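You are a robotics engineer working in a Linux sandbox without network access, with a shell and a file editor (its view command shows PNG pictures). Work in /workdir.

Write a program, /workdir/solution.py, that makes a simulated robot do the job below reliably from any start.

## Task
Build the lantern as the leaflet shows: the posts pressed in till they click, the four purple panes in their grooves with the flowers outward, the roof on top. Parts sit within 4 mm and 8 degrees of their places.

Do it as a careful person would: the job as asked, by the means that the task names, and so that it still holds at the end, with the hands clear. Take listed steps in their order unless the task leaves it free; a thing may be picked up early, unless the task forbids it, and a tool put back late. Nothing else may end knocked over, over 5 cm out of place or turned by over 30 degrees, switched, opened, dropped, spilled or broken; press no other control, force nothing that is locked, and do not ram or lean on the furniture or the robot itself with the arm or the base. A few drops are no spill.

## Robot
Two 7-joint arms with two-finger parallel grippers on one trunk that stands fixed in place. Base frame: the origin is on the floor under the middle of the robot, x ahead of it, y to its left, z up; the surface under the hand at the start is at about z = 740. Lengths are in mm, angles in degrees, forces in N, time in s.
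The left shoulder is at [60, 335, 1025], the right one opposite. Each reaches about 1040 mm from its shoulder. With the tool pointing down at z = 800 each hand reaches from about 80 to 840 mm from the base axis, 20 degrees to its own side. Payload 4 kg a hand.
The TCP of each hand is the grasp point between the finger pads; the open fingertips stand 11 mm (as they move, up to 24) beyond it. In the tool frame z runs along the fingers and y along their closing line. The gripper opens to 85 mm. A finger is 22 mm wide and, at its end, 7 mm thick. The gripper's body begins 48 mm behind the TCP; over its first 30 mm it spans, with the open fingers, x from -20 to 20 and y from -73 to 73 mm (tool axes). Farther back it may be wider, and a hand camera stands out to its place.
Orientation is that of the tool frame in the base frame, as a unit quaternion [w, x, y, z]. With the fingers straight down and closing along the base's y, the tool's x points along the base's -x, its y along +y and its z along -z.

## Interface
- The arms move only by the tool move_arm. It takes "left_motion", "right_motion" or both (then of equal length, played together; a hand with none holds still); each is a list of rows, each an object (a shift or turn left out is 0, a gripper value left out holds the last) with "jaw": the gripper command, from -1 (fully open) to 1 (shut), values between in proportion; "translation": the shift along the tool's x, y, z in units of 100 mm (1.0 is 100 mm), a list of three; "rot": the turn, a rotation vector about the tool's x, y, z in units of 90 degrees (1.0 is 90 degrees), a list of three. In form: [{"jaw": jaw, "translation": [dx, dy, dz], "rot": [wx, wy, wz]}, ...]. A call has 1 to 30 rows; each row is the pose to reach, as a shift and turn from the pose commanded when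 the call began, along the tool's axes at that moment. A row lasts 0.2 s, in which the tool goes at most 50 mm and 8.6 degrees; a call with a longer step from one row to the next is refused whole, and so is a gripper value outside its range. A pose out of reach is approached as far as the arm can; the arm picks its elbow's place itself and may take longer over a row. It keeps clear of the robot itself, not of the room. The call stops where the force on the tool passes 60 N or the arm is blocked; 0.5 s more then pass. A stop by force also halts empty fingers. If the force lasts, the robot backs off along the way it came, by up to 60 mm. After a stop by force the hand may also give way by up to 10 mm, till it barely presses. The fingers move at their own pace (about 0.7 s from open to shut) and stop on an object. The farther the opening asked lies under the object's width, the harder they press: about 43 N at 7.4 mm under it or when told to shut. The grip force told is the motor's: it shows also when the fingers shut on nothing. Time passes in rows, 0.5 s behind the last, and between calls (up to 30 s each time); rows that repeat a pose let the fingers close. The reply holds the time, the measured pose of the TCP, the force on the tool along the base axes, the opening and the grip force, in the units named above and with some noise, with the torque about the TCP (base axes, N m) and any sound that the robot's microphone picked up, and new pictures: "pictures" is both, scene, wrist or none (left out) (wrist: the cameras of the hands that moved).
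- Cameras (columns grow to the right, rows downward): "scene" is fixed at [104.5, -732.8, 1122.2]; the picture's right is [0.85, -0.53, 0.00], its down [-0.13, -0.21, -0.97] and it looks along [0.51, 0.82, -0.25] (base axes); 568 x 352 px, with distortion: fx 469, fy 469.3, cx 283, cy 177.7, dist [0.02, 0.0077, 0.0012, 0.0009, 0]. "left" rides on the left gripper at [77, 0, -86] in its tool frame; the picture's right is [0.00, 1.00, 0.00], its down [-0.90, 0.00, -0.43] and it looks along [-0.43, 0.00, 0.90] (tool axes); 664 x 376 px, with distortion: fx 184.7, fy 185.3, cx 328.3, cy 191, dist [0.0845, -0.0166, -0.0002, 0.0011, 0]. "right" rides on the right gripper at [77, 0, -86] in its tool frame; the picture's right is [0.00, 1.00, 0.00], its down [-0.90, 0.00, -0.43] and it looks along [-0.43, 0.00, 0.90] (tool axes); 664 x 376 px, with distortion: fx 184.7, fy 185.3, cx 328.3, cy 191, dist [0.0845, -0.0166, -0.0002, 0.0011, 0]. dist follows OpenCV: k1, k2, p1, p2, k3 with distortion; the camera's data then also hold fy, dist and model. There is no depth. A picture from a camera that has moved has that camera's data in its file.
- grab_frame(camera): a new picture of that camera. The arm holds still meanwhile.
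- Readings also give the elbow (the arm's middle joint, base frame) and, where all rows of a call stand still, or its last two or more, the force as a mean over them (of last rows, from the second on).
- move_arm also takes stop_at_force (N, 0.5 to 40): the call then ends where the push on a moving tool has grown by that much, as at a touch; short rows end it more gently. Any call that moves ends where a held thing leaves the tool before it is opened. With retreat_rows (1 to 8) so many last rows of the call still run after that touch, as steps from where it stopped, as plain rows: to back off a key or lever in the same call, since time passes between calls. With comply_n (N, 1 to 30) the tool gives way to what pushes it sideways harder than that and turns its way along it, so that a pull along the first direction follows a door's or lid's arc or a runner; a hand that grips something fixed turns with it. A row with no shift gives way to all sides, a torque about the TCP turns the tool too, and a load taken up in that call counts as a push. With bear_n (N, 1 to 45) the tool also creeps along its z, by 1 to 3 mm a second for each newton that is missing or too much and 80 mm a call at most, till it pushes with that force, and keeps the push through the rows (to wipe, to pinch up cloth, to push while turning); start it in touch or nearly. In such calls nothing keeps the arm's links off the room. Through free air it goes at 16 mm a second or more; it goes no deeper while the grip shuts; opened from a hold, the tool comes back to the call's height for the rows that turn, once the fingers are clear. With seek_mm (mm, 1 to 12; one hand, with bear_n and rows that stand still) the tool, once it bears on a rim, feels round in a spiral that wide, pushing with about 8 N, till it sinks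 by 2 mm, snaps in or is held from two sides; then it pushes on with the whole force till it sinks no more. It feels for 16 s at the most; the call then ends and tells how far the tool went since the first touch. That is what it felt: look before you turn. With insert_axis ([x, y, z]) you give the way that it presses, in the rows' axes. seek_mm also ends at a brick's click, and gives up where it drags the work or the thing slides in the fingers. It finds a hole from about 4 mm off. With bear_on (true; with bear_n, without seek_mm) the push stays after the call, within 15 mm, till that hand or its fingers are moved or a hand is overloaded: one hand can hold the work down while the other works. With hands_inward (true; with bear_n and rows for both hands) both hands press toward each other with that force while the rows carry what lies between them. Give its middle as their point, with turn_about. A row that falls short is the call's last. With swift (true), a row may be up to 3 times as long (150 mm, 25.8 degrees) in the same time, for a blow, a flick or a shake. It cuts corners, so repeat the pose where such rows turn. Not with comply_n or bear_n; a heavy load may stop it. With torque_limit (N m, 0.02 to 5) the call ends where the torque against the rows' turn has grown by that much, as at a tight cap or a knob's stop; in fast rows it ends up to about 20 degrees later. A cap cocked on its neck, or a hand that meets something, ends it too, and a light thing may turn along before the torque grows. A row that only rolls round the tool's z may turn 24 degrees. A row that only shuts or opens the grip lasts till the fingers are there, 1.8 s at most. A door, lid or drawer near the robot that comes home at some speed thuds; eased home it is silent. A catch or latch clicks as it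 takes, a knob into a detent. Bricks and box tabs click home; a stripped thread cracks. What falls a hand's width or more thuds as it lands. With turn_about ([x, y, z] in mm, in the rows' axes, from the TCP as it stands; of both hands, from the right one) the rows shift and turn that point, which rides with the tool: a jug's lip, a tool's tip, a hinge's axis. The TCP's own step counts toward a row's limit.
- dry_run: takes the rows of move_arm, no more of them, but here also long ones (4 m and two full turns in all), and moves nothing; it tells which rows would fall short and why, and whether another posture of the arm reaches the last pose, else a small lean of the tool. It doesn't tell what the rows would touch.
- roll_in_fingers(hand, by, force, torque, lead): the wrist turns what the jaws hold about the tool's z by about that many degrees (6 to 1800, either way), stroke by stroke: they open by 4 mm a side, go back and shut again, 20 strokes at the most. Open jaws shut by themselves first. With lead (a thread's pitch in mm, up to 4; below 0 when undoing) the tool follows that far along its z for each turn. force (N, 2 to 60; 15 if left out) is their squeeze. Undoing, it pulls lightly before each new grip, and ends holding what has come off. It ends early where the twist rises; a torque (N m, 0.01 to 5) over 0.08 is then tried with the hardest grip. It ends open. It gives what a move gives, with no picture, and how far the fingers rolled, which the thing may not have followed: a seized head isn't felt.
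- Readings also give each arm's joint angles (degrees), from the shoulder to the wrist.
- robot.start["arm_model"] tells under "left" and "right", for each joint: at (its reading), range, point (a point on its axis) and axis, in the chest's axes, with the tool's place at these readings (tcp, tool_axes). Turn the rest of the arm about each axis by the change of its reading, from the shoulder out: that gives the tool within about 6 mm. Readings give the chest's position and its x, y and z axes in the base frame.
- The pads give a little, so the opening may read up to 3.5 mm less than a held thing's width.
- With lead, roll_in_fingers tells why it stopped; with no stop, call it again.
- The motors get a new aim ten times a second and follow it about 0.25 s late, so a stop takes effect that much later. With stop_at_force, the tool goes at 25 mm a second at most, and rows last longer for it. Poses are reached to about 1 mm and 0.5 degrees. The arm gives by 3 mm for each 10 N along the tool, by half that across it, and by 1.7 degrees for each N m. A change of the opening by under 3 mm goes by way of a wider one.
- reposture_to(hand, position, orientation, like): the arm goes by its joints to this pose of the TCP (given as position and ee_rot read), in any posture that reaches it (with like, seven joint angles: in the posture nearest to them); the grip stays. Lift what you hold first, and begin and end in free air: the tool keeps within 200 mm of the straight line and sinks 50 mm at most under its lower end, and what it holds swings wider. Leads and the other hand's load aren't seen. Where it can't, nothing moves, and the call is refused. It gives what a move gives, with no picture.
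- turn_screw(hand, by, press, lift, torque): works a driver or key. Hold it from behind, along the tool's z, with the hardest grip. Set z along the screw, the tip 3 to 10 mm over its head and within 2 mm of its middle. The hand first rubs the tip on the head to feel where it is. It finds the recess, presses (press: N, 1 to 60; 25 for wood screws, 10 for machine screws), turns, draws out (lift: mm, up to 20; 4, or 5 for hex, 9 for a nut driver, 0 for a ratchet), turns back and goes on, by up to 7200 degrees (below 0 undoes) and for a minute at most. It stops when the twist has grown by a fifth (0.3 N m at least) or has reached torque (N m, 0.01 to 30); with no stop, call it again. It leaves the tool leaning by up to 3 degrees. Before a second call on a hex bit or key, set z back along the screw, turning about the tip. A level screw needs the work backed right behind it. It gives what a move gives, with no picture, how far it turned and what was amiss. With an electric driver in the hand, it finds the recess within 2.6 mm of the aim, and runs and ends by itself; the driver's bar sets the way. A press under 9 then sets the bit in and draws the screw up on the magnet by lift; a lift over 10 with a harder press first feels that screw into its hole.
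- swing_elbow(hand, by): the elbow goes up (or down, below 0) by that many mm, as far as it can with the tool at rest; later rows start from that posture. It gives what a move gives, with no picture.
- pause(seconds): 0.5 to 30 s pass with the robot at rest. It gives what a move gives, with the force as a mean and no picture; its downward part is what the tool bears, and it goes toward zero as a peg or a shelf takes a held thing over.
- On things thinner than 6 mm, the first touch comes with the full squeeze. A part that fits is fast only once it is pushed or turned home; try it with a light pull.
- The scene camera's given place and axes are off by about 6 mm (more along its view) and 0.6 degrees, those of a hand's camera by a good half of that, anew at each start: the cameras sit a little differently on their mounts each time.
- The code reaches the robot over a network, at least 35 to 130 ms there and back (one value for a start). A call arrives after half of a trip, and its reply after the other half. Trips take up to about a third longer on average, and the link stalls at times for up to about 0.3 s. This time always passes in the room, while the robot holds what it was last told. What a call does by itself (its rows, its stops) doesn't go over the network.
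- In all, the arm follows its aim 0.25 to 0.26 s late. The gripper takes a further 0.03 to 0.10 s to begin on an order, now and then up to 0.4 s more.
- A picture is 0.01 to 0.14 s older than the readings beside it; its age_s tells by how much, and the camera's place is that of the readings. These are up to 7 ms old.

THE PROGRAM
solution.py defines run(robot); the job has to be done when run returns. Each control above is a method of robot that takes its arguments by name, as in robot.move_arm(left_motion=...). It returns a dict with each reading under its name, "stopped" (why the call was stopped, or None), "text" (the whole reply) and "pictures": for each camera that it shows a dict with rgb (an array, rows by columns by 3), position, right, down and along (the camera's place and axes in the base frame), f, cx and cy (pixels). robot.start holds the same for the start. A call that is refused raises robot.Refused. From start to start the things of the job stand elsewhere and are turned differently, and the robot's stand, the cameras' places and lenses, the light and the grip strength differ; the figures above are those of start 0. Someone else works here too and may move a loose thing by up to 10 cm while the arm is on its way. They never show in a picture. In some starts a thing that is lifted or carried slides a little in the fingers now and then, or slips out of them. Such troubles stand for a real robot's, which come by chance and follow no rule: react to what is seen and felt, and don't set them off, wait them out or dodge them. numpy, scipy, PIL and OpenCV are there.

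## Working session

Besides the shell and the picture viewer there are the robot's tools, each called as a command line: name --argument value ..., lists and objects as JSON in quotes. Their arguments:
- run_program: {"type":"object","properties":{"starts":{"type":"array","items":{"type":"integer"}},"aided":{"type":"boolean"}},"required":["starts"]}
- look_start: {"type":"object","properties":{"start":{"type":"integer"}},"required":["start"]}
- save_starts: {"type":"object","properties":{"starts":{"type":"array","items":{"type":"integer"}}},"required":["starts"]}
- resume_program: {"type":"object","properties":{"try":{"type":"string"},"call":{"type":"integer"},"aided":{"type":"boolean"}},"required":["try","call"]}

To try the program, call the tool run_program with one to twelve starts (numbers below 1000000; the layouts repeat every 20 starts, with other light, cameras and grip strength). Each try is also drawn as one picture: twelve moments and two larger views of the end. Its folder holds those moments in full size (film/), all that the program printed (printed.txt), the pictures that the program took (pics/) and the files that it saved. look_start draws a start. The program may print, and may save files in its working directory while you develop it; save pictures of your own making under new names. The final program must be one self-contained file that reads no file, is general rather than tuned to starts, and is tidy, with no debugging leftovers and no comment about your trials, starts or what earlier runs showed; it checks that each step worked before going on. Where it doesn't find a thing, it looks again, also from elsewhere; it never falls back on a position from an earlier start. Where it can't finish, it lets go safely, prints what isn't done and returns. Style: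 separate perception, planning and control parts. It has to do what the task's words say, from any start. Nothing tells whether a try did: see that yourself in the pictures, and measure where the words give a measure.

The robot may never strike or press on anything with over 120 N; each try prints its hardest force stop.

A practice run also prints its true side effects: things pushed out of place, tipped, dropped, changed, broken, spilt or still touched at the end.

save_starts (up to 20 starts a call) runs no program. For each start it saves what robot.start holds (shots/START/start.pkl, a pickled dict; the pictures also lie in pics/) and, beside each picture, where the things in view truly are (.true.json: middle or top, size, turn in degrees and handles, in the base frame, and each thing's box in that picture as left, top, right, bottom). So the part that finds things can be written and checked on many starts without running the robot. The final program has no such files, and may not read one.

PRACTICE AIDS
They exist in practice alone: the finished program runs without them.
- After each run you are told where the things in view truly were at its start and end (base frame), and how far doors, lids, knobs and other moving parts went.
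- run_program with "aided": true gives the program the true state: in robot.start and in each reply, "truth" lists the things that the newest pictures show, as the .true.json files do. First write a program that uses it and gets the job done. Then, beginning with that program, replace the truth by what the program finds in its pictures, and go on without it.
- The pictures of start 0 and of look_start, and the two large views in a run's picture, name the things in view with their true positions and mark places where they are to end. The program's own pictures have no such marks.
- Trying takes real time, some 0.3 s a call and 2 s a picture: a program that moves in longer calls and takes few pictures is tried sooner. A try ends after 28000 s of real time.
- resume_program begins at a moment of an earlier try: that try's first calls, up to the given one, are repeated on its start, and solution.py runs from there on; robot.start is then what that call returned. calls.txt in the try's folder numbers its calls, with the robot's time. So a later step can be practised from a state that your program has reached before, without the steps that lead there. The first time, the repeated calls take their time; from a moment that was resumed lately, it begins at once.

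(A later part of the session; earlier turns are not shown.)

View /workdir/v/a.png

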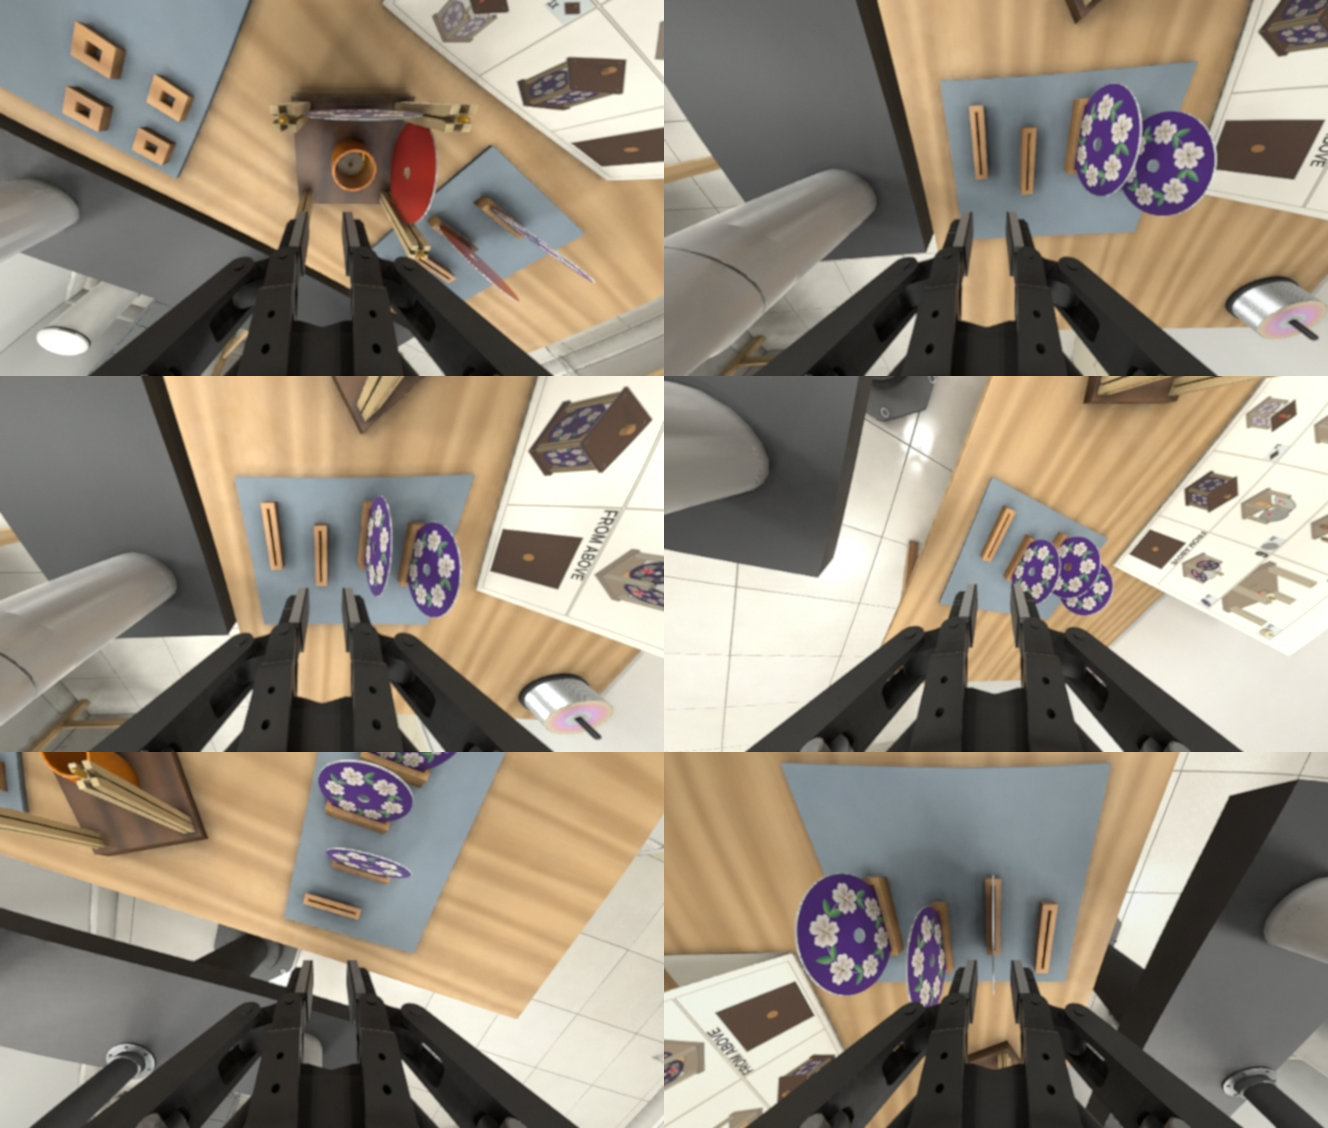

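```bash
cd /workdir; wc -l src/*.py; ls dev runs; cat src/a_head.py src/b_see.py
```

```text
  171 src/a_head.py
  437 src/b_see.py
  134 src/c2_scene.py
  216 src/c_find.py
  287 src/d_plan.py
  170 src/e_ctl.py
  318 src/f_job.py
 1733 total
dev:
ba0.py
ba_left.pkl
ba_right.pkl
build.py
cal_007_start0.pkl
cal_007_start4.pkl
drops.py
ed.py
fallen.py
final_v1.py
held.pkl
heldset.py
job1.py
job2.py
job3.py
job4.py
job5.py
layouts.py
lib0.py
lib1.py
m2.py
meas.py
moved.py
off.py
pics.py
plot.py
pv.py
slip.py
t1.py
t10.py
t11.py
t12.py
t13.py
t14.py
t15.py
t16.py
t17.py
t18.py
t19.py
t2.py
t20.py
t21.py
t22.py
t23.py
t24.py
t25.py
t3.py
t4.py
t5.py
t6.py
t7.py
t8.py
t9.py
tl.py
wrap.py

runs:
002_start1
003_start0
004_start0
005_start0
005_start5
006_start0
007_start0
007_start4
008_start20
008_start21
008_start22
008_start23
008_start24
008_start25
008_start26
008_start27
008_start28
008_start29
008_start30
008_start31
009_start32
009_start33
009_start34
009_start35
009_start36
009_start37
009_start38
009_start39
010_start40
010_start41
010_start42
010_start43
010_start44
010_start45
011_start46
011_start47
011_start48
011_start49
011_start50
011_start51
011_start52
011_start53
011_start54
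011_start55
011_start56
011_start57
012_start0
012_start1
012_start12
012_start14
012_start3
012_start4
012_start6
012_start7
012_start8
012_start9
013_start0
013_start1
013_start4
013_start6
013_start7
013_start9
014_start45
014_start53
014_start55
014_start58
014_start59
014_start60
014_start61
014_start62
014_start63
014_start64
014_start65
014_start66
015_start60
015_start62
015_start63
015_start67
015_start68
015_start69
015_start70
015_start71
015_start72
015_start74
015_start76
015_start77
016_start0
016_start11
016_start16
016_start17
016_start2
016_start7
017_start100
017_start101
017_start103
017_start104
017_start105
017_start106
017_start108
017_start112
017_start113
017_start115
017_start118
017_start119
"""Builds the lantern: posts, candle, shade, panes and roof, in the leaflet's order.

Lengths are in mm, angles in degrees, forces in N. The file has five parts:
geometry, the kit's dimensions, perception, planning and control; the job at
its end strings them together.
"""
import itertools
from collections import namedtuple

import cv2
import numpy as np
from scipy import ndimage
from scipy.optimize import least_squares
from scipy.spatial.transform import Rotation

# =============================================================================
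# Geometry
# =============================================================================

X, Y, Z = np.eye(3)


def unit(v):
    v = np.asarray(v, float)
    return v / np.maximum(np.linalg.norm(v, axis=-1, keepdims=True), 1e-9)


def rotation(vector):
    return Rotation.from_rotvec(vector, degrees=True).as_matrix()


def rotation_vector(matrix):
    return Rotation.from_matrix(matrix).as_rotvec(degrees=True)


def heading(v):
    return float(np.degrees(np.arctan2(v[1], v[0])))


def direction(angle):
    return rotation(angle * Z) @ X


def angle_between(a, b):
    return float(np.degrees(np.arccos(np.clip(unit(a) @ unit(b), -1, 1))))


def wrap(angle, period=360.0):
    return (angle + period / 2) % period - period / 2


class Pose:
    """A rigid placement: `a @ b` composes, `a(points)` maps points."""

    def __init__(self, t=(0, 0, 0), R=None):
        self.t = np.array(t, float)
        self.R = np.eye(3) if R is None else R

    def __matmul__(self, other):
        return Pose(self(other.t), self.R @ other.R)

    def __call__(self, points):
        return np.asarray(points, float) @ self.R.T + self.t

    def inverse(self):
        return Pose(-self.R.T @ self.t, self.R.T)

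    def shifted(self, offset):
        return Pose(self.t + offset, self.R)

    def nudged(self, step):
        """Shifted by step[:3] and turned by step[3:], in its own axes."""
        return self @ Pose(step[:3], rotation(step[3:]))

    def distance(self, other):
        return float(np.linalg.norm(self.t - other.t))

    def angle(self, other):
        return float(np.linalg.norm(rotation_vector(self.R.T @ other.R)))

    @property
    def yaw(self):
        return heading(self.R[:, 0])

    @property
    def tilt(self):
        return angle_between(self.R[:, 2], Z)


def upright(position, yaw=0.0):
    return Pose(position, rotation(yaw * Z))


def turn(vector):
    return Pose(R=rotation(vector))


def grid_in_box(low, high, step):
    axes = [np.linspace(a, b, max(2, int(np.ceil((b - a) / step)) + 1)) for a, b in zip(low, high)]
    return np.stack(np.meshgrid(*axes), -1).reshape(-1, 3)


def box_blocks(low, high, eye, points):
    """Which sight lines from the eye to the points pass through the box."""
    ray = points - eye
    ray = np.where(np.abs(ray) < 1e-9, 1e-9, ray)
    a, b = (np.asarray(low) - eye) / ray, (np.asarray(high) - eye) / ray
    enter, leave = np.minimum(a, b).max(-1), np.maximum(a, b).min(-1)
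    return (enter < leave) & (enter < 1) & (leave > 0)


# =============================================================================
# Dimensions
# =============================================================================

TABLE_Z = 740.0
BOARD_HEIGHT, BOARD_HALF = 8.0, (130.0, 160.0)

# Base: origin in the middle of its top face.
PLATE_HALF, BASE_HEIGHT = 80.0, 18.0
SOCKET_OFFSET, SOCKET_HALF = 64.7, 7.5
RING_RADIUS, RING_HEIGHT = 21.2, 5.0

# Post: origin in the middle of its top face, under the pin.
POST_HALF, POST_BODY, TENON_HALF, TENON_LENGTH = 9.0, 123.5, 5.0, 11.0
PIN_RADIUS, PIN_HEIGHT = 3.0, 8.5
MOUTH_HALF, MOUTH_DEPTH, CORE_HALF = 3.2, 8.0, 4.0
POST_TOP_IN_HOLDER, HOLDER_HALF = 144.5, 15.0
END_FOR_END = Pose(-POST_BODY * Z, rotation(180 * Y))

# Candle, shade and roof: origin in the middle of the underside.
CANDLE_RADIUS, CANDLE_FOOT, CANDLE_HEIGHT = 18.2, 2.0, 21.7
FLAME_RADIUS, FLAME_HALF_HEIGHT, FLAME_TOP = 3.8, 8.6, 39.6
SHADE_RADIUS, SHADE_RIM, SHADE_BORE, SHADE_HEIGHT = 25.8, 25.0, 23.5, 60.0
ROOF_THICKNESS, ROOF_HOLE_HALF = 6.0, 3.7
KNOB_RADIUS, KNOB_FOOT, KNOB_SHOULDER, KNOB_TOP = 12.4, 20.0, 42.0, 46.0

# Pane: origin in its middle, y out of the flowered face.
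PANE_RADIUS, PANE_THICKNESS, PANE_HOLE = 60.0, 1.2, 7.5
PANE_MIDDLE_IN_HOLDER = 72.0

# Hand, in the tool frame.
FULL_OPENING = 85.0
DOWN = np.diag([-1.0, 1.0, -1.0])
CAMERA_PLACE = np.array([76.9, 0.0, -86.3])
CAMERA_AXES = rotation(-25.5 * Y) @ np.column_stack([Y, -X, Z])


def fingertip(opening):
    """How far the fingertips stand beyond the TCP; they swing on 57 mm links."""
    return 24.3 - 57.0 + np.sqrt(57.0 ** 2 - (min(opening, FULL_OPENING) / 2 - 5.4) ** 2)


def finger_boxes(opening):
    """Boxes round the pads, links and palm."""
    half, tip = opening / 2, fingertip(opening)
    boxes = [((-21, -46, -80), (21, 46, -46))]
    for x, inner, outer, back, front in ((11.5, 0, 8, 18, -0.5), (11.5, 0, 15, 40, 16),
                                         (20, -4, 30, 72, 36)):
        for side in (-1, 1):
            y = sorted((side * max(half + inner, 0), side * (half + outer)))
            boxes.append(((-x, y[0], tip - back), (x, y[1], tip - front)))
    return boxes


def hand_boxes(opening):
    """The fingers with the knuckles, wrist and camera behind them."""
    return finger_boxes(opening) + [((-20, -73, -80), (20, 73, -48)),
                                    ((-62, -45, -200), (45, 45, -76)),
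                                    ((30, -25, -200), (105, 25, -72))]


# =============================================================================
# Perception: views
# =============================================================================

# Colours as ranges of log(red/green), log(blue/green) and log(green), less the table's own.
COLOURS = {"wood": ((-.12, -.10, -.7), (.13, .07, .6)), "brown": ((-.11, .07, -1.3), (.11, .27, .12)),
           "amber": ((.14, -3, -2), (.9, .08, .4)), "brass": ((-.15, -2, -.9), (.17, -.16, .5)),
           "white": ((-.30, .05, .12), (-.07, .4, 1)), "slate": ((-.40, .20, -.8), (-.16, .45, .15)),
           "purple": ((-.10, .50, -2.5), (.70, 2, .1)), "red": ((.50, .10, -2.5), (2.5, .60, .1)),
           "pine": ((-.26, -.02, -.15), (-.02, .24, .8))}
COLOUR_SOFTNESS = np.array([.04, .04, .15])

Shape = namedtuple("Shape", "name edges boxes")
Part = namedtuple("Part", "shape pose")


def tones(rgb):
    red, green, blue = np.moveaxis(np.log(np.maximum(rgb, 0) + 8), -1, 0)
    return np.stack([red - green, blue - green, green], -1)


def box_corners(part):
    return part.pose([c for box in part.shape.boxes for c in itertools.product(*zip(*box))])


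def hidden(eye, points, parts):
    """Which points the parts hide from the eye."""
    blocked = np.zeros(len(points), bool)
    for shape, pose in parts:
        inverse = pose.inverse()
        local_eye, local = inverse(eye), inverse(points)
        for low, high in shape.boxes:
            blocked |= box_blocks(np.subtract(low, 1), np.add(high, 1), local_eye, local)
    return blocked


class Camera:
    """What is learnt about a hand's camera: its mount's error and how the table looks to it."""

    def __init__(self):
        self.error = np.zeros(6)
        self.table_tone = np.zeros(3)

    def learn_table(self, views):
        points = grid_in_box((350, -500, TABLE_Z), (750, 600, TABLE_Z), 10)
        seen = np.vstack([tones(v.sample(v.project(points)[None])[0][v.shows(points)]) for v in views])
        warmth = seen[:, 0] - seen[:, 1]
        wood = seen[(warmth > .3) & (warmth < 1.1) & (seen[:, 0] < .45) & (seen[:, 1] < -.1)]
        if len(wood):
            self.table_tone = np.median(wood[wood[:, 2] > np.median(wood[:, 2]) - .3], 0)


class View:
    """A picture of a hand's camera, with the tool's pose and opening at that time."""

    def __init__(self, picture, tcp, opening, camera):
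        self.rgb = np.asarray(picture["rgb"], np.float32)
        self.focal = np.array([picture["f"], picture.get("fy", picture["f"])])
        self.centre = np.array([picture["cx"], picture["cy"]])
        self.distortion = np.asarray(picture.get("dist", np.zeros(5)), float)
        axes = np.column_stack([picture[k] for k in ("right", "down", "along")])
        self.tool = Pose(tcp, Rotation.from_matrix(axes).as_matrix() @ CAMERA_AXES.T)
        self.fingers = Part(Shape("fingers", None, finger_boxes(opening)), self.tool)
        self.camera = camera

    def eye(self, error=None):
        error = self.camera.error if error is None else error
        return self.tool @ Pose(CAMERA_PLACE, CAMERA_AXES).nudged(error)

    def project(self, points, error=None):
        q = self.eye(error).inverse()(points)
        x, y = (np.clip(q[..., k] / np.maximum(q[..., 2], 1.0), -1.9, 1.9) for k in (0, 1))
        k1, k2, p1, p2, k3 = self.distortion
        r2 = x * x + y * y
        gain = 1 + r2 * (k1 + r2 * (k2 + r2 * k3))
        bent = np.stack([x * gain + 2 * p1 * x * y + p2 * (r2 + 2 * x * x),
                         y * gain + 2 * p2 * x * y + p1 * (r2 + 2 * y * y)], -1)
        return bent * self.focal + self.centre

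    def cast(self, pixels, z):
        """Where the sight lines through the pixels reach the height z."""
        flat = cv2.undistortPoints(((pixels - self.centre) / self.focal)[:, None], np.eye(3), self.distortion)
        eye = self.eye()
        rays = np.column_stack([flat[:, 0], np.ones(len(pixels))]) @ eye.R.T
        return eye.t + rays * (z - eye.t[2]) / np.minimum(rays[:, 2:], -1e-3)

    def shows(self, points, covers=()):
        """Which points lie in the picture, hidden neither by the fingers nor by the covers."""
        eye, pixels = self.eye(), self.project(points)
        seen = np.all((pixels > 4) & (pixels < np.array(self.rgb.shape[1::-1]) - 5), -1)
        seen &= (points - eye.t) @ eye.R[:, 2] > 20
        return seen & ~hidden(eye.t, points, [self.fingers, *covers])

    def sample(self, pixels):
        pixels = pixels.astype(np.float32)
        return cv2.remap(self.rgb, pixels[..., 0], pixels[..., 1], cv2.INTER_CUBIC,
                         borderMode=cv2.BORDER_REPLICATE)

    def likeness(self, rgb, colours):
        """How well pixel values match any of the named colours, from 0 to 1."""
        tone, best = tones(rgb) - self.camera.table_tone, 0
        for low, high in (COLOURS[name] for name in colours.split()):
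            inside = np.minimum(tone - low, high - tone) / COLOUR_SOFTNESS + .5
            best = np.maximum(best, np.clip(inside, 0, 1).prod(-1))
        return np.float32(best)

    def open_area(self, covers=()):
        """A mask of the picture without the fingers and the covers."""
        mask = np.ones(self.rgb.shape[:2], np.float32)
        for shape, pose in [self.fingers, *covers]:
            for low, high in shape.boxes:
                outline = cv2.convexHull(np.int32(self.project(pose(grid_in_box(low, high, 30)))))
                cv2.fillConvexPoly(mask, outline, 0)
        return mask


# =============================================================================
# Perception: what each part's edges look like
# =============================================================================

# An edge is a step from inside to outside in a mix of the colours, or a thin line.
DARK, BRIGHT, WHITE, AMBER, ANY_STEP, DARK_LINE, BRIGHT_LINE = range(7)
EDGE_COLOURS = np.array([[0, 1, 0], [-.5, -.5, 0], [0, -.3, -.7], [-.3, 0, .8], [0, 0, 0],
                         [.5, .5, 0], [-.5, -.5, 0]], np.float32)

Edges = namedtuple("Edges", "points tangents outward kinds")


def join(pieces):
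    return Edges(*(np.concatenate(values) for values in zip(*pieces)))


def segment(a, b, outward, kind, step=3.0):
    a, b = np.array(a, float), np.array(b, float)
    count = max(2, int(np.linalg.norm(b - a) / step))
    points = a + np.outer((np.arange(count) + .5) / count, b - a)
    return Edges(points, np.tile(unit(b - a), (count, 1)), np.tile(unit(outward), (count, 1)),
                 np.full(count, kind))


def circle(radius, z, kind, step=3.0, keep=None):
    angles = np.linspace(0, 2 * np.pi, int(2 * np.pi * radius / step), endpoint=False)
    radial = np.column_stack([np.cos(angles), np.sin(angles), 0 * angles])
    if keep is not None:
        radial = radial[keep(radial)]
    return Edges(radial * radius + z * Z, np.cross(Z, radial), radial, np.full(len(radial), kind))


def sides():
    """The outward and lengthwise directions of a square's four sides."""
    return [(direction(90 * k), direction(90 * k + 90)) for k in range(4)]


def square(middle, half, kind, step=3.0):
    return [segment(middle + half * out - .75 * half * along, middle + half * out + .75 * half * along,
                    out, kind, step) for out, along in sides()]


def prism_outline(eye, half, bottom, top, kind, step=3.0, ends=(-1, 1)):
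    """The silhouette of a square prism about the z axis."""
    pieces = []
    for out, along in sides():
        facing = eye @ out > half
        for end in ends:
            z = top if end > 0 else bottom
            if facing != (end * (eye[2] - z) > 0):
                middle, reach = half * out + z * Z, .92 * half * along
                pieces.append(segment(middle - reach, middle + reach, out + end * Z, kind, step))
        if facing != (eye @ along > half) and top - bottom > 30:
            corner = half * (out + along)
            pieces.append(segment(corner + bottom * Z, corner + top * Z, out + along, kind, step))
    return pieces


def cylinder_outline(eye, radius, bottom, top, kind, step=2.5, ends=(-1, 1)):
    """The silhouette of a cylinder about the z axis."""
    pieces = []
    for end in ends:
        z = top if end > 0 else bottom
        cap_facing = end * (eye[2] - z) > 0
        arc = circle(radius, z, kind, step, lambda radial: (radial @ eye > radius) != cap_facing)
        pieces.append(arc._replace(outward=arc.outward + end * Z))
    distance = np.hypot(eye[0], eye[1])
    if distance > radius + 15:
        for side in (-1, 1):
            out = direction(heading(eye) + side * np.degrees(np.arccos(radius / distance)))
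            pieces.append(segment(radius * out + bottom * Z, radius * out + top * Z, out, kind, step))
    return pieces


def ellipsoid_outline(eye, middle, half_axes, kind, count=24):
    """The silhouette of a small ellipsoid."""
    sight = unit((eye - middle) / half_axes)
    first = unit(np.cross(sight, X + .3 * Y))
    angles = np.linspace(0, 2 * np.pi, count, endpoint=False)
    radial = np.outer(np.cos(angles), first) + np.outer(np.sin(angles), np.cross(sight, first))
    return Edges(middle + radial * half_axes, unit(np.cross(sight, radial) * half_axes),
                 unit(radial * half_axes), np.full(count, kind))


def corners():
    return [SOCKET_OFFSET * (out + along) for out, along in sides()]


def base_edges(eye):
    pieces = prism_outline(eye, PLATE_HALF, -BASE_HEIGHT, 0, DARK)
    for corner in corners():
        pieces += square(corner, SOCKET_HALF, DARK)
    return join(pieces)


def post_edges(eye):
    pieces = prism_outline(eye, POST_HALF, -POST_BODY, 0, ANY_STEP, 4.0, ends=(-1,))
    pieces += cylinder_outline(eye, PIN_RADIUS, 1, PIN_HEIGHT - 3.5, AMBER, 1.0, ends=())
    for out, along in sides():
        if unit(eye + POST_BODY / 2 * Z) @ out > .15:
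            face = POST_HALF * out
            pieces.append(segment(face - (MOUTH_DEPTH + 3) * Z, face - (POST_BODY - 3) * Z,
                                  along, DARK_LINE, 4.0))
        for side in (-1, 1) if eye[2] > 20 and unit(eye) @ out > -.25 else ():
            lip = side * MOUTH_HALF * along
            pieces.append(segment(lip + (CORE_HALF + .5) * out, lip + (POST_HALF - 1) * out,
                                  -side * along, BRIGHT, .8))
    return join(pieces)


def lying_post_edges(eye):
    """A post seen from its side also shows the edges of its top and of its tenon's end."""
    return join([post_edges(eye), *prism_outline(eye, POST_HALF, -1, 0, ANY_STEP, 2.0, ends=(1,)),
                 *prism_outline(eye, TENON_HALF, -POST_BODY - TENON_LENGTH, -POST_BODY, ANY_STEP, 2.0, ends=(-1,))])


def candle_edges(eye):
    pieces = cylinder_outline(eye, CANDLE_RADIUS, CANDLE_FOOT, CANDLE_HEIGHT, WHITE, 2.0)
    pieces.append(circle(CANDLE_RADIUS, CANDLE_HEIGHT, ANY_STEP, 2.0, lambda radial: radial @ eye > CANDLE_RADIUS))
    pieces.append(ellipsoid_outline(eye, (FLAME_TOP - FLAME_HALF_HEIGHT) * Z,
                                    np.array([FLAME_RADIUS, FLAME_RADIUS, FLAME_HALF_HEIGHT]), AMBER))
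    return join(pieces)


def shade_edges(eye):
    """From afar the rim is one bright line; held in the fingers, it shows its two edges."""
    pieces = cylinder_outline(eye, SHADE_RADIUS, 0, SHADE_HEIGHT, AMBER, ends=(-1,))
    if np.linalg.norm(eye - SHADE_HEIGHT * Z) > 130:
        return join(pieces + [circle(SHADE_RIM, SHADE_HEIGHT, BRIGHT_LINE), circle(SHADE_BORE, SHADE_HEIGHT, DARK)])
    near = direction(heading(eye))
    return join(pieces + [circle(SHADE_RADIUS + .4, SHADE_HEIGHT, ANY_STEP, 2.0, lambda radial: radial @ near < 0),
                          circle(SHADE_BORE, SHADE_HEIGHT, DARK, 2.0, lambda radial: radial @ near > .4)])


def roof_edges(eye):
    pieces = prism_outline(eye, PLATE_HALF, 0, ROOF_THICKNESS, DARK)
    pieces += cylinder_outline(eye, KNOB_RADIUS, KNOB_FOOT + 8, KNOB_SHOULDER, BRIGHT, ends=(1,))
    for corner in corners():
        pieces += square(corner + ROOF_THICKNESS * Z, ROOF_HOLE_HALF, ANY_STEP, 2.5)
    return join(pieces)


def pane_edges(eye):
    face = np.sign(eye[1]) * PANE_THICKNESS / 2
    rim = circle(PANE_RADIUS - .3, face, DARK)
    stand_up = rotation(-90 * X)
    return Edges(*(values @ stand_up.T for values in rim[:3]), rim.kinds)


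def column(half, bottom, top):
    return (-half, -half, bottom), (half, half, top)


def disc_boxes(radius, half_thickness):
    return [((-radius * np.cos(a), -half_thickness, -radius * np.sin(b)),
             (radius * np.cos(a), half_thickness, radius * np.sin(b)))
            for a, b in itertools.pairwise(np.linspace(0, np.pi / 2, 5))]


BASE = Shape("base", base_edges, [column(PLATE_HALF, -BASE_HEIGHT, -2)])
POST = Shape("post", post_edges, [column(POST_HALF, -POST_BODY, 0), column(PIN_RADIUS, 0, PIN_HEIGHT),
                                  column(TENON_HALF, -POST_BODY - TENON_LENGTH, -POST_BODY)])
CANDLE = Shape("candle", candle_edges, [column(CANDLE_RADIUS, 0, CANDLE_HEIGHT), column(4, 0, FLAME_TOP)])
SHADE = Shape("shade", shade_edges, [column(SHADE_RADIUS, 0, SHADE_HEIGHT)])
PANE = Shape("pane", pane_edges, disc_boxes(PANE_RADIUS, 1.5))
ROOF = Shape("roof", roof_edges, [column(PLATE_HALF, 0, ROOF_THICKNESS), column(40, 0, KNOB_FOOT - 6),
                                  column(KNOB_RADIUS, 0, KNOB_TOP)])
HOLDER = Shape("holder", None, [column(HOLDER_HALF, -POST_TOP_IN_HOLDER, -POST_BODY)])


def placed_edges(part, eye):
    """A part's edges in the frame that its pose is given in."""
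    own, R = part.shape.edges(part.pose.inverse()(eye)), part.pose.R
    return Edges(part.pose(own.points), own.tangents @ R.T, own.outward @ R.T, own.kinds)


def frame_edges(built):
    """The edges of the base with its posts, less what the built parts hide of each other."""
    def edges(eye):
        pieces = []
        for part in [Part(BASE, Pose())] + [p for p in built if p.shape is POST]:
            own = placed_edges(part, eye)
            seen = ~hidden(eye, own.points, [p for p in built if p is not part])
            pieces.append(Edges(*(values[seen] for values in own)))
        return join(pieces)
    return edges


# =============================================================================
# Perception: fitting a part's edges to pictures
# =============================================================================

Fit = namedtuple("Fit", "pose support probes")
EDGE_THRESHOLD = .05
PROFILE_STEP = .5


class Probe:
    """The edge strength across each visible model edge of a part in one view."""

    def __init__(self, view, model, pose, reach, covers):
        edges = model(pose.inverse()(view.eye().t))
        world = pose(edges.points)
        seen = view.shows(world, covers)
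        self.view, self.points, kinds, world = view, edges.points[seen], edges.kinds[seen], world[seen]
        self.pixels = view.project(world)
        along = unit(view.project(pose(self.points + .3 * edges.tangents[seen])) - self.pixels)
        outward = view.project(pose(self.points + .3 * edges.outward[seen])) - self.pixels
        across = np.column_stack([along[:, 1], -along[:, 0]])
        self.across = across * np.where(np.sum(across * outward, 1) < 0, -1, 1)[:, None]
        self.offsets = np.arange(-reach, reach + .01, PROFILE_STEP)
        self.strength = np.zeros((len(world), len(self.offsets)))
        if len(world):
            self.strength = self._measure(along, kinds, reach)

    def _measure(self, along, kinds, reach):
        steps = np.arange(-reach - 2, reach + 2.01, PROFILE_STEP)
        line = self.pixels[:, None] + self.across[:, None] * steps[None, :, None]
        colour = sum(self.view.sample(line + k * along[:, None]) for k in (-1, 0, 1)) / 3
        mixed = np.einsum("nsc,nc->ns", colour, EDGE_COLOURS[kinds])
        step = mixed[:, 6:-2] - mixed[:, 2:-6]
        any_step = np.linalg.norm(colour[:, 6:-2] - colour[:, 2:-6], axis=2) * .6
        thin = (mixed[:, 8:] + mixed[:, :-8]) / 2 - mixed[:, 4:-4] - .3 * abs(mixed[:, 8:] - mixed[:, :-8])
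        kind = kinds[:, None]
        response = np.where(kind == ANY_STEP, any_step, np.where(kind >= DARK_LINE, thin, step))
        return response / (colour.mean((1, 2))[:, None] + 30)

    def moved(self, pose, error=None):
        """How far each edge lies across from where it was probed, were the part at pose."""
        return np.sum((self.view.project(pose(self.points), error) - self.pixels) * self.across, 1)

    def peaks(self):
        """The offset of the best edge near the middle of each profile, and whether there is one."""
        s = self.strength
        inner, rows = s[:, 1:-1], np.arange(len(s))
        is_peak = (inner >= s[:, :-2]) & (inner > s[:, 2:]) & (inner > EDGE_THRESHOLD)
        k = np.argmax(is_peak * inner / (1 + (self.offsets[1:-1] / 1.5) ** 2), 1) + 1
        a, b, c = s[rows, k - 1], s[rows, k], s[rows, k + 1]
        fraction = np.clip((a - c) / np.minimum(a - 2 * b + c, -1e-9) / 2, -1, 1)
        return self.offsets[k] + PROFILE_STEP * fraction, is_peak.any(1)


def edge_slopes(probes, guess, step):
    """How the edges move in the pictures with each of the pose's six freedoms."""
    return np.column_stack([
        np.concatenate([p.moved(guess.nudged(step + .1 * e)) for p in probes]) / .1 for e in np.eye(6)])


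def search_pose(probes, guess, step, spread, random):
    """The nearby step of the pose that puts the most model edges on picture edges."""
    slopes = edge_slopes(probes, guess, step)
    strength = np.vstack([np.clip(p.strength, 0, None) for p in probes])
    strength = strength / (strength + 4 * EDGE_THRESHOLD)
    rows, width = np.arange(len(strength)), strength.shape[1]
    mean, covariance = step, np.diag(spread ** 2)
    for blur in (4, 3, 2, 1.5, 1):
        smooth = np.pad(ndimage.gaussian_filter1d(strength, blur, axis=1), ((0, 0), (1, 1))) * blur ** .5
        trials = random.multivariate_normal(mean, covariance, 1500, method="cholesky")
        trials[0] = mean
        columns = np.rint((trials - step) @ slopes.T / PROFILE_STEP + (width + 1) / 2).astype(int)
        score = smooth[rows, np.clip(columns, 0, width + 1)].mean(1)
        score -= .002 * np.sum((trials / spread) ** 2, 1)
        best = trials[np.argsort(-score)[:30]]
        mean = best[:5].mean(0)
        covariance = 1.5 * np.cov(best.T) + np.diag((.03 * spread) ** 2)
    return mean


def fit(views, model, guess, spread, covers=(), reach=12):
    """Moves the guess till the model's edges lie on those of the pictures.

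    The spread tells how far off the guess may be, along and about its own axes.
    The support is the share of the visible edges that were found in the end.
    """
    spread, step = np.array(spread, float), np.zeros(6)
    probe = lambda pixels: [Probe(v, model, guess.nudged(step), pixels, covers) for v in views]
    if reach:
        probes = probe(reach)
        if sum(len(p.points) for p in probes) < 15:
            return Fit(guess, 0.0, probes)
        step = search_pose(probes, guess, step, spread, np.random.default_rng(0))
    for softness in (1.2, .8, .5, .5):
        probes = probe(3)
        offsets, found = (np.concatenate(c) for c in zip(*(p.peaks() for p in probes)))
        if len(found) < 15:
            return Fit(guess, 0.0, probes)
        slopes, change = edge_slopes(probes, guess, step), np.zeros(6)
        for _ in range(4):
            weights = found / (1 + ((offsets - slopes @ change) / softness) ** 2)
            change = np.linalg.solve((slopes.T * weights) @ slopes + np.diag(spread ** -2.0),
                                     (slopes.T * weights) @ offsets - step / spread ** 2)
        step = step + change
    return Fit(guess.nudged(step), float(np.mean(found & (abs(offsets - slopes @ change) < 1))), probes)


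def calibrate(views, base):
    """Finds the camera's mount and the base's pose together, from views of the base.

    Returns the base's pose and the support that each view gives it.
    """
    camera = views[0].camera
    spread = np.array([20, 20, .05, .01, .01, 10, 3, 3, 6, .4, .4, .4])
    fits = [fit([v], base_edges, base, (6, 6, 4, .3, .3, 3), reach=14) for v in views]
    state = np.r_[np.zeros(6), camera.error]
    probes = [f.probes[0] for f in fits if f.support > .4]
    for _ in range(3 if probes else 0):
        targets = [p.peaks() for p in probes]

        def misfit(x):
            pose = base.nudged(x[:6])
            return np.concatenate([(p.moved(pose, x[6:]) - offsets)[found]
                                   for p, (offsets, found) in zip(probes, targets)] + [x / spread])

        state = least_squares(misfit, state, loss="soft_l1", f_scale=.4, max_nfev=25).x
        camera.error = state[6:]
        probes = [Probe(v, base_edges, base.nudged(state[:6]), 3, ()) for v in views]
    supports = [np.mean(found & (abs(offsets) < 1)) if len(found) else 0.0
                for offsets, found in (p.peaks() for p in probes)]
    return base.nudged(state[:6]), supports
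```

```bash
cd /workdir; cat src/c_find.py src/c2_scene.py
```

```text
# =============================================================================
# Perception: finding parts anywhere on the table
# =============================================================================

CELL = 3.0
WHOLE_TABLE = ((120, -620), (900, 820))


class Chart:
    """The colours that the views show in level slices over a piece of the table."""

    def __init__(self, views, area=WHOLE_TABLE, covers=()):
        self.views = views
        self.masks = [v.open_area(covers) for v in views]
        xs, ys = (np.arange(low, high, CELL) for low, high in zip(*area))
        self.places = np.stack(np.meshgrid(xs, ys, indexing="ij"), -1)
        self._images, self._slices = {}, {}

    def layers(self, colours, height):
        """For each view, the likeness to the colours at this height, and where it sees at all."""
        if colours not in self._images:
            self._images[colours] = [v.likeness(v.rgb, colours) * m for v, m in zip(self.views, self.masks)]
        points = np.dstack([self.places, np.full(self.places.shape[:2], TABLE_Z + height)])
        maps = [np.float32(v.project(points)) for v in self.views]
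        return [np.array([cv2.remap(image, pixels, None, cv2.INTER_LINEAR) for image, pixels in zip(images, maps)])
                for images in (self._images[colours], self.masks)]

    def slice(self, colours, height):
        if (colours, height) not in self._slices:
            likeness, seen = self.layers(colours, height)
            self._slices[colours, height] = (likeness.sum(0) + .03) / (seen.sum(0) + .1)
        return self._slices[colours, height]

    def match(self, template, yaw):
        """The score of the template at each place; it lists weight, colours, height and footprint."""
        span = np.arange(-36, 37) * CELL
        x, y = np.moveaxis(np.stack(np.meshgrid(span, span, indexing="ij"), -1) @ rotation(yaw * Z)[:2, :2], -1, 0)
        score = 0
        for weight, colours, height, footprint in template:
            kernel = np.float32(footprint(x, y))
            score = score + weight * cv2.filter2D(self.slice(colours, height), -1, kernel / kernel.sum(),
                                                  borderType=cv2.BORDER_CONSTANT)
        return score

    def best_places(self, template, yaws, least, count=8, spacing=18):
        """The score, place and yaw of the template's best matches."""
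        scores = np.array([self.match(template, yaw) for yaw in yaws])
        best, found = scores.max(0), []
        while len(found) < count and best.max() > least:
            i, j = np.unravel_index(best.argmax(), best.shape)
            found.append((best[i, j], self.places[i, j], yaws[scores[:, i, j].argmax()]))
            best[np.linalg.norm(self.places - self.places[i, j], axis=2) < spacing] = -1
        return found


def round_patch(inner, outer):
    return lambda x, y: (np.hypot(x, y) >= inner) & (np.hypot(x, y) <= outer)


def square_patch(inner, outer):
    return lambda x, y: (np.maximum(abs(x), abs(y)) >= inner) & (np.maximum(abs(x), abs(y)) <= outer)


def strip_patch(half_length, half_width):
    return lambda x, y: (abs(x) <= half_length) & (abs(y) <= half_width)


def plate_template(height):
    return [(.8, "brown", height, square_patch(66, 78)), (.2, "brown", height, square_patch(30, 66)),
            (-.8, "brown", height, square_patch(83, 95))]


def chord(height):
    return strip_patch(np.sqrt((PANE_RADIUS - 2) ** 2 - height ** 2), CELL / 2 + .1)


# How to look for a shape: its colour template, the yaws to try, the height of its origin over
# the table, the least score and support, and how far off a match may be.
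Search = namedtuple("Search", "template yaws height score support spread")
KNOB_PATCH = KNOB_TOP + 2, round_patch(0, 9)
SEARCHES = {
    BASE.name: Search(plate_template(16) + [(.3, "brass wood white", 22, round_patch(18, 24)),
                                            (-.8, "wood amber", *KNOB_PATCH)],
                      range(0, 90, 5), BASE_HEIGHT, .58, .35, (6, 6, .1, .01, .01, 4)),
    "lantern": Search(plate_template(16), range(-45, 45, 5), BASE_HEIGHT, .3, .55, (6, 6, .1, .01, .01, 4)),
    ROOF.name: Search(plate_template(13) + [(.3, "wood amber", *KNOB_PATCH), (-.3, "brown", *KNOB_PATCH)],
                      range(0, 90, 5), 6, .65, .6, (6, 6, 3, 2, 2, 4)),
    POST.name: Search([(.15, "wood", h, round_patch(0, 6)) for h in (18, 60, 100, 135)]
                      + [(.6, "brass", POST_TOP_IN_HOLDER + 4, round_patch(0, CELL + .1)),
                         (.5, "slate", BOARD_HEIGHT, round_patch(24, 36))],
                      [0], POST_TOP_IN_HOLDER, .7, .6, (3, 3, .3, .1, .1, 15)),
    CANDLE.name: Search([(.7, "white", 24, round_patch(8, 15)),
                         (.3, "wood brass amber", 36, round_patch(0, CELL + .1)),
                         (-1.5, "white purple", 10, round_patch(32, 46))],
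                        [0], 4, .42, .6, (4, 4, 4, 10, 10, .01)),
    SHADE.name: Search([(1 / 3, "amber", h, round_patch(0, 22)) for h in (14, 34, 56)]
                       + [(-.3, "amber", 34, round_patch(45, 55))],
                       [0], 4, .35, .55, (5, 5, 4, 6, 6, .01)),
    PANE.name: Search([(weight, colours, PANE_MIDDLE_IN_HOLDER + h, chord(h)) for h in (-36, -18, 10, 36, 52)
                       for weight, colours in ((.2, "purple red"), (-.1, "wood slate"))]
                      + [(-.4, "purple red", PANE_MIDDLE_IN_HOLDER + 66, chord(30))],
                      range(0, 180, 6), PANE_MIDDLE_IN_HOLDER, .1, .58, (5, 4, .5, .7, .01, 4))}


def around(point, reach):
    return point[:2] - reach, point[:2] + reach


def find_one(views, shape, area, covers, known_yaw=0.0):
    """The best match of the shape's template that its edges bear out, or None."""
    search = SEARCHES[shape.name]
    yaws = [known_yaw + yaw for yaw in search.yaws]
    for _, place, yaw in Chart(views, area, covers).best_places(search.template, yaws, search.score):
        guess = upright([*place, TABLE_Z + search.height], yaw)
        guess = fit(views, shape.edges, guess, search.spread, covers).pose
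        result = fit(views, shape.edges, guess, np.array(search.spread) / 2, covers, reach=6)
        if result.support > search.support:
            return Part(shape, result.pose)
    return None


def find_all(views, shape, count, covers):
    """Up to so many parts of the shape; those of a kind stand on one board."""
    parts, area = [], WHOLE_TABLE
    while len(parts) < count:
        part = find_one(views, shape, area, [*covers, *parts])
        if part is None:
            break
        parts.append(part)
        area = around(parts[0].pose.t, 300)
    return parts


def colour_share(views, points, colours, covers=()):
    """The mean likeness to the colours at those of the points that the views show."""
    values = [v.likeness(v.sample(v.project(points)[None])[0], colours)[v.shows(points, covers)] for v in views]
    values = np.concatenate(values)
    return float(values.mean()) if len(values) > 5 else 0.0


def flower_vote(views, pane, covers=()):
    """Above zero if the pane's y stands out of its purple face, below zero if out of the red one."""
    ring = np.vstack([circle(radius, 0, DARK).points for radius in (14, 55)])
    points, vote = pane(ring @ rotation(90 * X).T), 0.0
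    for view in views:
        facing = unit(view.eye().t - pane.t) @ pane.R[:, 1]
        vote += facing * (colour_share([view], points, "purple", covers) - colour_share([view], points, "red", covers))
    return vote


def pin_vote(views, post):
    """Above zero if the brass pin is at the pose's top, below zero if it is at the other end."""
    pin = grid_in_box((-1, -1, 3), (1, 1, 7), 2)
    return colour_share(views, post(pin), "brass") - colour_share(views, (post @ END_FOR_END)(pin), "brass")


def groove_marks(view, covers):
    """Where the picture shows a thin dark line on pale wood."""
    filled = cv2.morphologyEx(view.rgb, cv2.MORPH_CLOSE, np.ones((5, 5)))
    depth = 1 - (view.rgb[..., 1] + 8) / (filled[..., 1] + 8)
    return np.uint8(depth * view.likeness(filled, "pine wood") * view.open_area(covers) > .1)


def groove_guesses(view, known):
    """Poses of lying or standing posts that would explain the grooves that the known posts do not."""
    lines = cv2.HoughLinesP(groove_marks(view, known), 1, np.pi / 180, 25, minLineLength=25, maxLineGap=4)
    guesses = []
    for ends in np.reshape([] if lines is None else lines, (-1, 2, 2)):
        low, high = view.cast(ends, TABLE_Z + 26), view.cast(ends, TABLE_Z + 132)
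        for foot, head in ((low[0], low[1]), (low[0], high[1]), (low[1], high[0])):
            middle, standing = (foot + head) / 2, head[2] > foot[2] + 1
            axis = Z if standing else unit(head - foot)
            face = unit((view.eye().t - middle) * (1, 1, 0)) if standing else Z
            guess = Pose(middle + POST_BODY / 2 * axis - POST_HALF * face, np.column_stack([face, np.cross(axis, face), axis]))
            flanks = [guess(grid_in_box((POST_HALF, y, -95), (POST_HALF, y, -30), 7)) for y in (-4, 4)]
            if (80 < np.linalg.norm(head - foot) < 150 and angle_between(head - foot, axis) < 35
                    and np.all((middle[:2] > WHOLE_TABLE[0]) & (middle[:2] < WHOLE_TABLE[1]))
                    and min(colour_share([view], points, "pine wood") for points in flanks) > .5):
                guesses.append(guess)
    return guesses


def fit_stray_post(views, guess, covers):
    """The best fit near a rough guess; a lying post is tried either way round, and its pin settles close calls."""
    if guess.tilt > 45:
        model, spread, starts = lying_post_edges, (9, 6, 8, 3, 7, 5), [guess]
        variants = [Pose(shift * Z) @ flip for flip in (Pose(), END_FOR_END) for shift in (-9, 0, 9)]
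    else:
        model, spread, starts = post_edges, (10, 6, 8, 4, 6, 10), [guess @ turn(a * Z) for a in (-30, 0, 30)]
        variants = [Pose(shift * Z) for shift in (-9, 0, 9)]
    rough = max((fit(views, model, start, spread, covers) for start in starts), key=lambda f: f.support)
    if rough.support < .45:
        return rough
    return max((fit(views, model, rough.pose @ variant, (3, 3, 3, 2, 3, 6), covers, reach=6) for variant in variants),
               key=lambda f: f.support + .3 * pin_vote(views, f.pose))


def find_stray(views, shape, covers):
    """A part of the shape that has left its place; a post may lie, lean or stand on anything."""
    if shape is not POST:
        return find_one(views, shape, WHOLE_TABLE, covers)
    known, middle = [c for c in covers if c.shape is POST], -POST_BODY / 2 * Z
    fits = [fit_stray_post(views, guess, covers) for view in views for guess in groove_guesses(view, known)]
    fits = [f for f in fits if f.support > .68 and sum(len(p.points) > 30 for p in f.probes) > 1
            and all(np.linalg.norm(f.pose(middle) - post.pose(middle)) > 16 for post in known)]
    return Part(POST, max(fits, key=lambda f: f.support + .3 * pin_vote(views, f.pose)).pose) if fits else None


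def cluttered_places(views, base):
    """The places round the base where the views show something else than bare table."""
    chart = Chart(views, around(base.t, 330), [Part(BASE, base)])
    places = np.dstack([chart.places, np.full(chart.places.shape[:2], TABLE_Z)])
    under_base = np.abs(base.inverse()(places)[..., :2]).max(-1) < PLATE_HALF + 8
    return places[ndimage.binary_opening((chart.slice("wood", 0) < .4) & ~under_base, iterations=2)]


# =============================================================================
# Perception: keeping track
# =============================================================================

def resting(part):
    """The part, set level on the table or a board if it stands so nearly."""
    shape, pose = part
    if pose.tilt > (6.5 if shape is CANDLE else 3.5):
        return part
    position = pose.t.copy()
    if shape in (CANDLE, SHADE, ROOF):
        floor = TABLE_Z + BOARD_HEIGHT * (position[2] > TABLE_Z + BOARD_HEIGHT / 2)
        position[2] = floor if abs(position[2] - floor) < 2 else position[2]
    return Part(shape, upright(position, pose.yaw))


def measure_held(view, held):
    """Where a part lies in the fingers now, given where it lay.

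    Most often it slides straight down, and the roof also twists on its round knob.
    Other small changes are taken for errors of the measurement.
    """
    if held.shape is PANE:
        return held
    model, twist = lambda eye: placed_edges(held, eye), 3.0 * (held.shape is ROOF)
    fits = [fit([view], model, view.tool @ Pose(slide * Z), (.1, .1, 5, .1, .1, .1 + twist)) for slide in (0, 9, 18)]
    sunk = fits[int(np.argmax([f.support - .1 * (k > 0) for k, f in enumerate(fits)]))]
    skewed = fit([view], model, sunk.pose, (2.5, .2, 3, .3, 3, .3 + twist))
    seen = Part(held.shape, view.tool.inverse() @ skewed.pose @ held.pose)
    change = box_corners(seen) - box_corners(held)
    dbg('   held', np.array([f.support for f in fits]), skewed.support, held.pose.t, seen.pose.t, rotation_vector(seen.pose.R @ held.pose.R.T))
    if skewed.support < .5:
        return held
    if held.shape is ROOF or (skewed.support > sunk.support + .25 and np.abs(change[:, 0]).max() > 4):
        return seen
    slide = change[:, 2].mean()
    return Part(held.shape, held.pose.shifted(slide * Z)) if abs(slide) > 2.5 else held


class Scene:
    """What is known of the table: the lantern so far, in its base's frame, and the loose parts.

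    The loose parts are listed in the order in which they are best used.
    """

    def __init__(self):
        self.base = None
        self.built = []
        self.loose = []
        self.holders = []
        self.clutter = np.empty((0, 3))
        self.search_views = []

    def placed(self, step):
        return Part(step.shape, self.base @ step.pose)

    def lantern(self):
        return [Part(BASE, self.base)] + [self.placed(step) for step in self.built]

    def besides(self, part=None):
        return self.lantern() + [p for p in self.loose if p is not part] + self.holders

    def loose_of(self, shape):
        return [p for p in self.loose if p.shape is shape]

    def forget(self, part):
        self.loose = [p for p in self.loose if p is not part]

    def take_stock(self, views, shape, count):
        """Notes the parts of a shape as they are laid out, the nearest to the robot first."""
        found = sorted(find_all(views, shape, count, self.lantern()), key=lambda p: p.pose.t[0])
        self.loose += found
        self.holders += [Part(HOLDER, p.pose) for p in found if shape is POST]
        dbg('stock', shape.name, *[p.pose for p in found])

    def add_stray(self, views, shape):
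        """Notes one more part of the shape; tells whether the views show one."""
        if self.built and not self.track(views):
            self.find_base(views)
        part = find_stray(views, shape, self.besides())
        dbg('stray', shape.name, part and part.pose)
        if part is not None:
            self.loose.insert(0, resting(part))
            self.search_views = views
        return part is not None

    def confirm(self, part, views):
        """The loose part as close views show it; None, and forgotten, if they do not."""
        shape, pose = part
        covers = [c for c in self.besides(part) if c.pose.distance(pose) > 20]
        self.forget(part)
        if shape is POST and pose.tilt > 45:
            pose = fit_stray_post(self.search_views + views, pose, covers).pose
        else:
            pose = fit(views, shape.edges, pose, np.array(SEARCHES[shape.name].spread) * .7, covers).pose
        support = fit(views[-1:], shape.edges, pose, np.full(6, .01), covers, reach=0).support
        dbg('  confirm', shape.name, pose, support, pin_vote(views, pose) if shape is POST else '')
        if support < .55:
            return None
        if shape is PANE and flower_vote(views, pose, covers) < 0:
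            pose = pose @ turn(180 * Z)
        self.loose.insert(0, resting(Part(shape, pose)))
        return self.loose[0]

    def track(self, views, covers=()):
        """Updates the lantern's place; tells whether the views show it near the old one."""
        result = fit(views, frame_edges(self.built), self.base, (4, 4, .01, .01, .01, 3), covers)
        dbg('  track', result.pose, result.support, sum(len(p.points) for p in result.probes))
        if result.support > .55:
            self.base = upright(result.pose.t, result.pose.yaw)
        return result.support > .55

    def find_base(self, views):
        """Looks for the base anywhere, or for the lantern round its old place; tells whether the views show it."""
        if self.built:
            lantern = Shape("lantern", frame_edges(self.built), BASE.boxes)
            part = find_one(views, lantern, around(self.base.t, 260), [], self.base.yaw)
        else:
            part = find_one(views, BASE, WHOLE_TABLE, [])
        if part is not None:
            yaw = part.pose.yaw if self.base is None else self.base.yaw + wrap(part.pose.yaw - self.base.yaw, 90)
            self.base = upright([*part.pose.t[:2], TABLE_Z + BASE_HEIGHT], yaw)
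            dbg('base', self.base)
        return part is not None

    def inspect(self, views, step):
        """The part that was set in for the step, as the views show it; None if they do not."""
        spread = {PANE.name: (2, 1, 4, 1, .01, 1), CANDLE.name: (2, 2, 2, 1, 1, .01),
                  SHADE.name: (2, 2, 2, 2, 2, .01)}.get(step.shape.name, (2, 2, 2, 2, 2, 2))
        result = fit(views, step.shape.edges, self.base @ step.pose, spread, self.lantern())
        dbg('  inspect', step.shape.name, (self.base @ step.pose).inverse() @ result.pose, result.support, sum(len(p.points) for p in result.probes))
        return Part(step.shape, result.pose) if result.support > .5 else None
```

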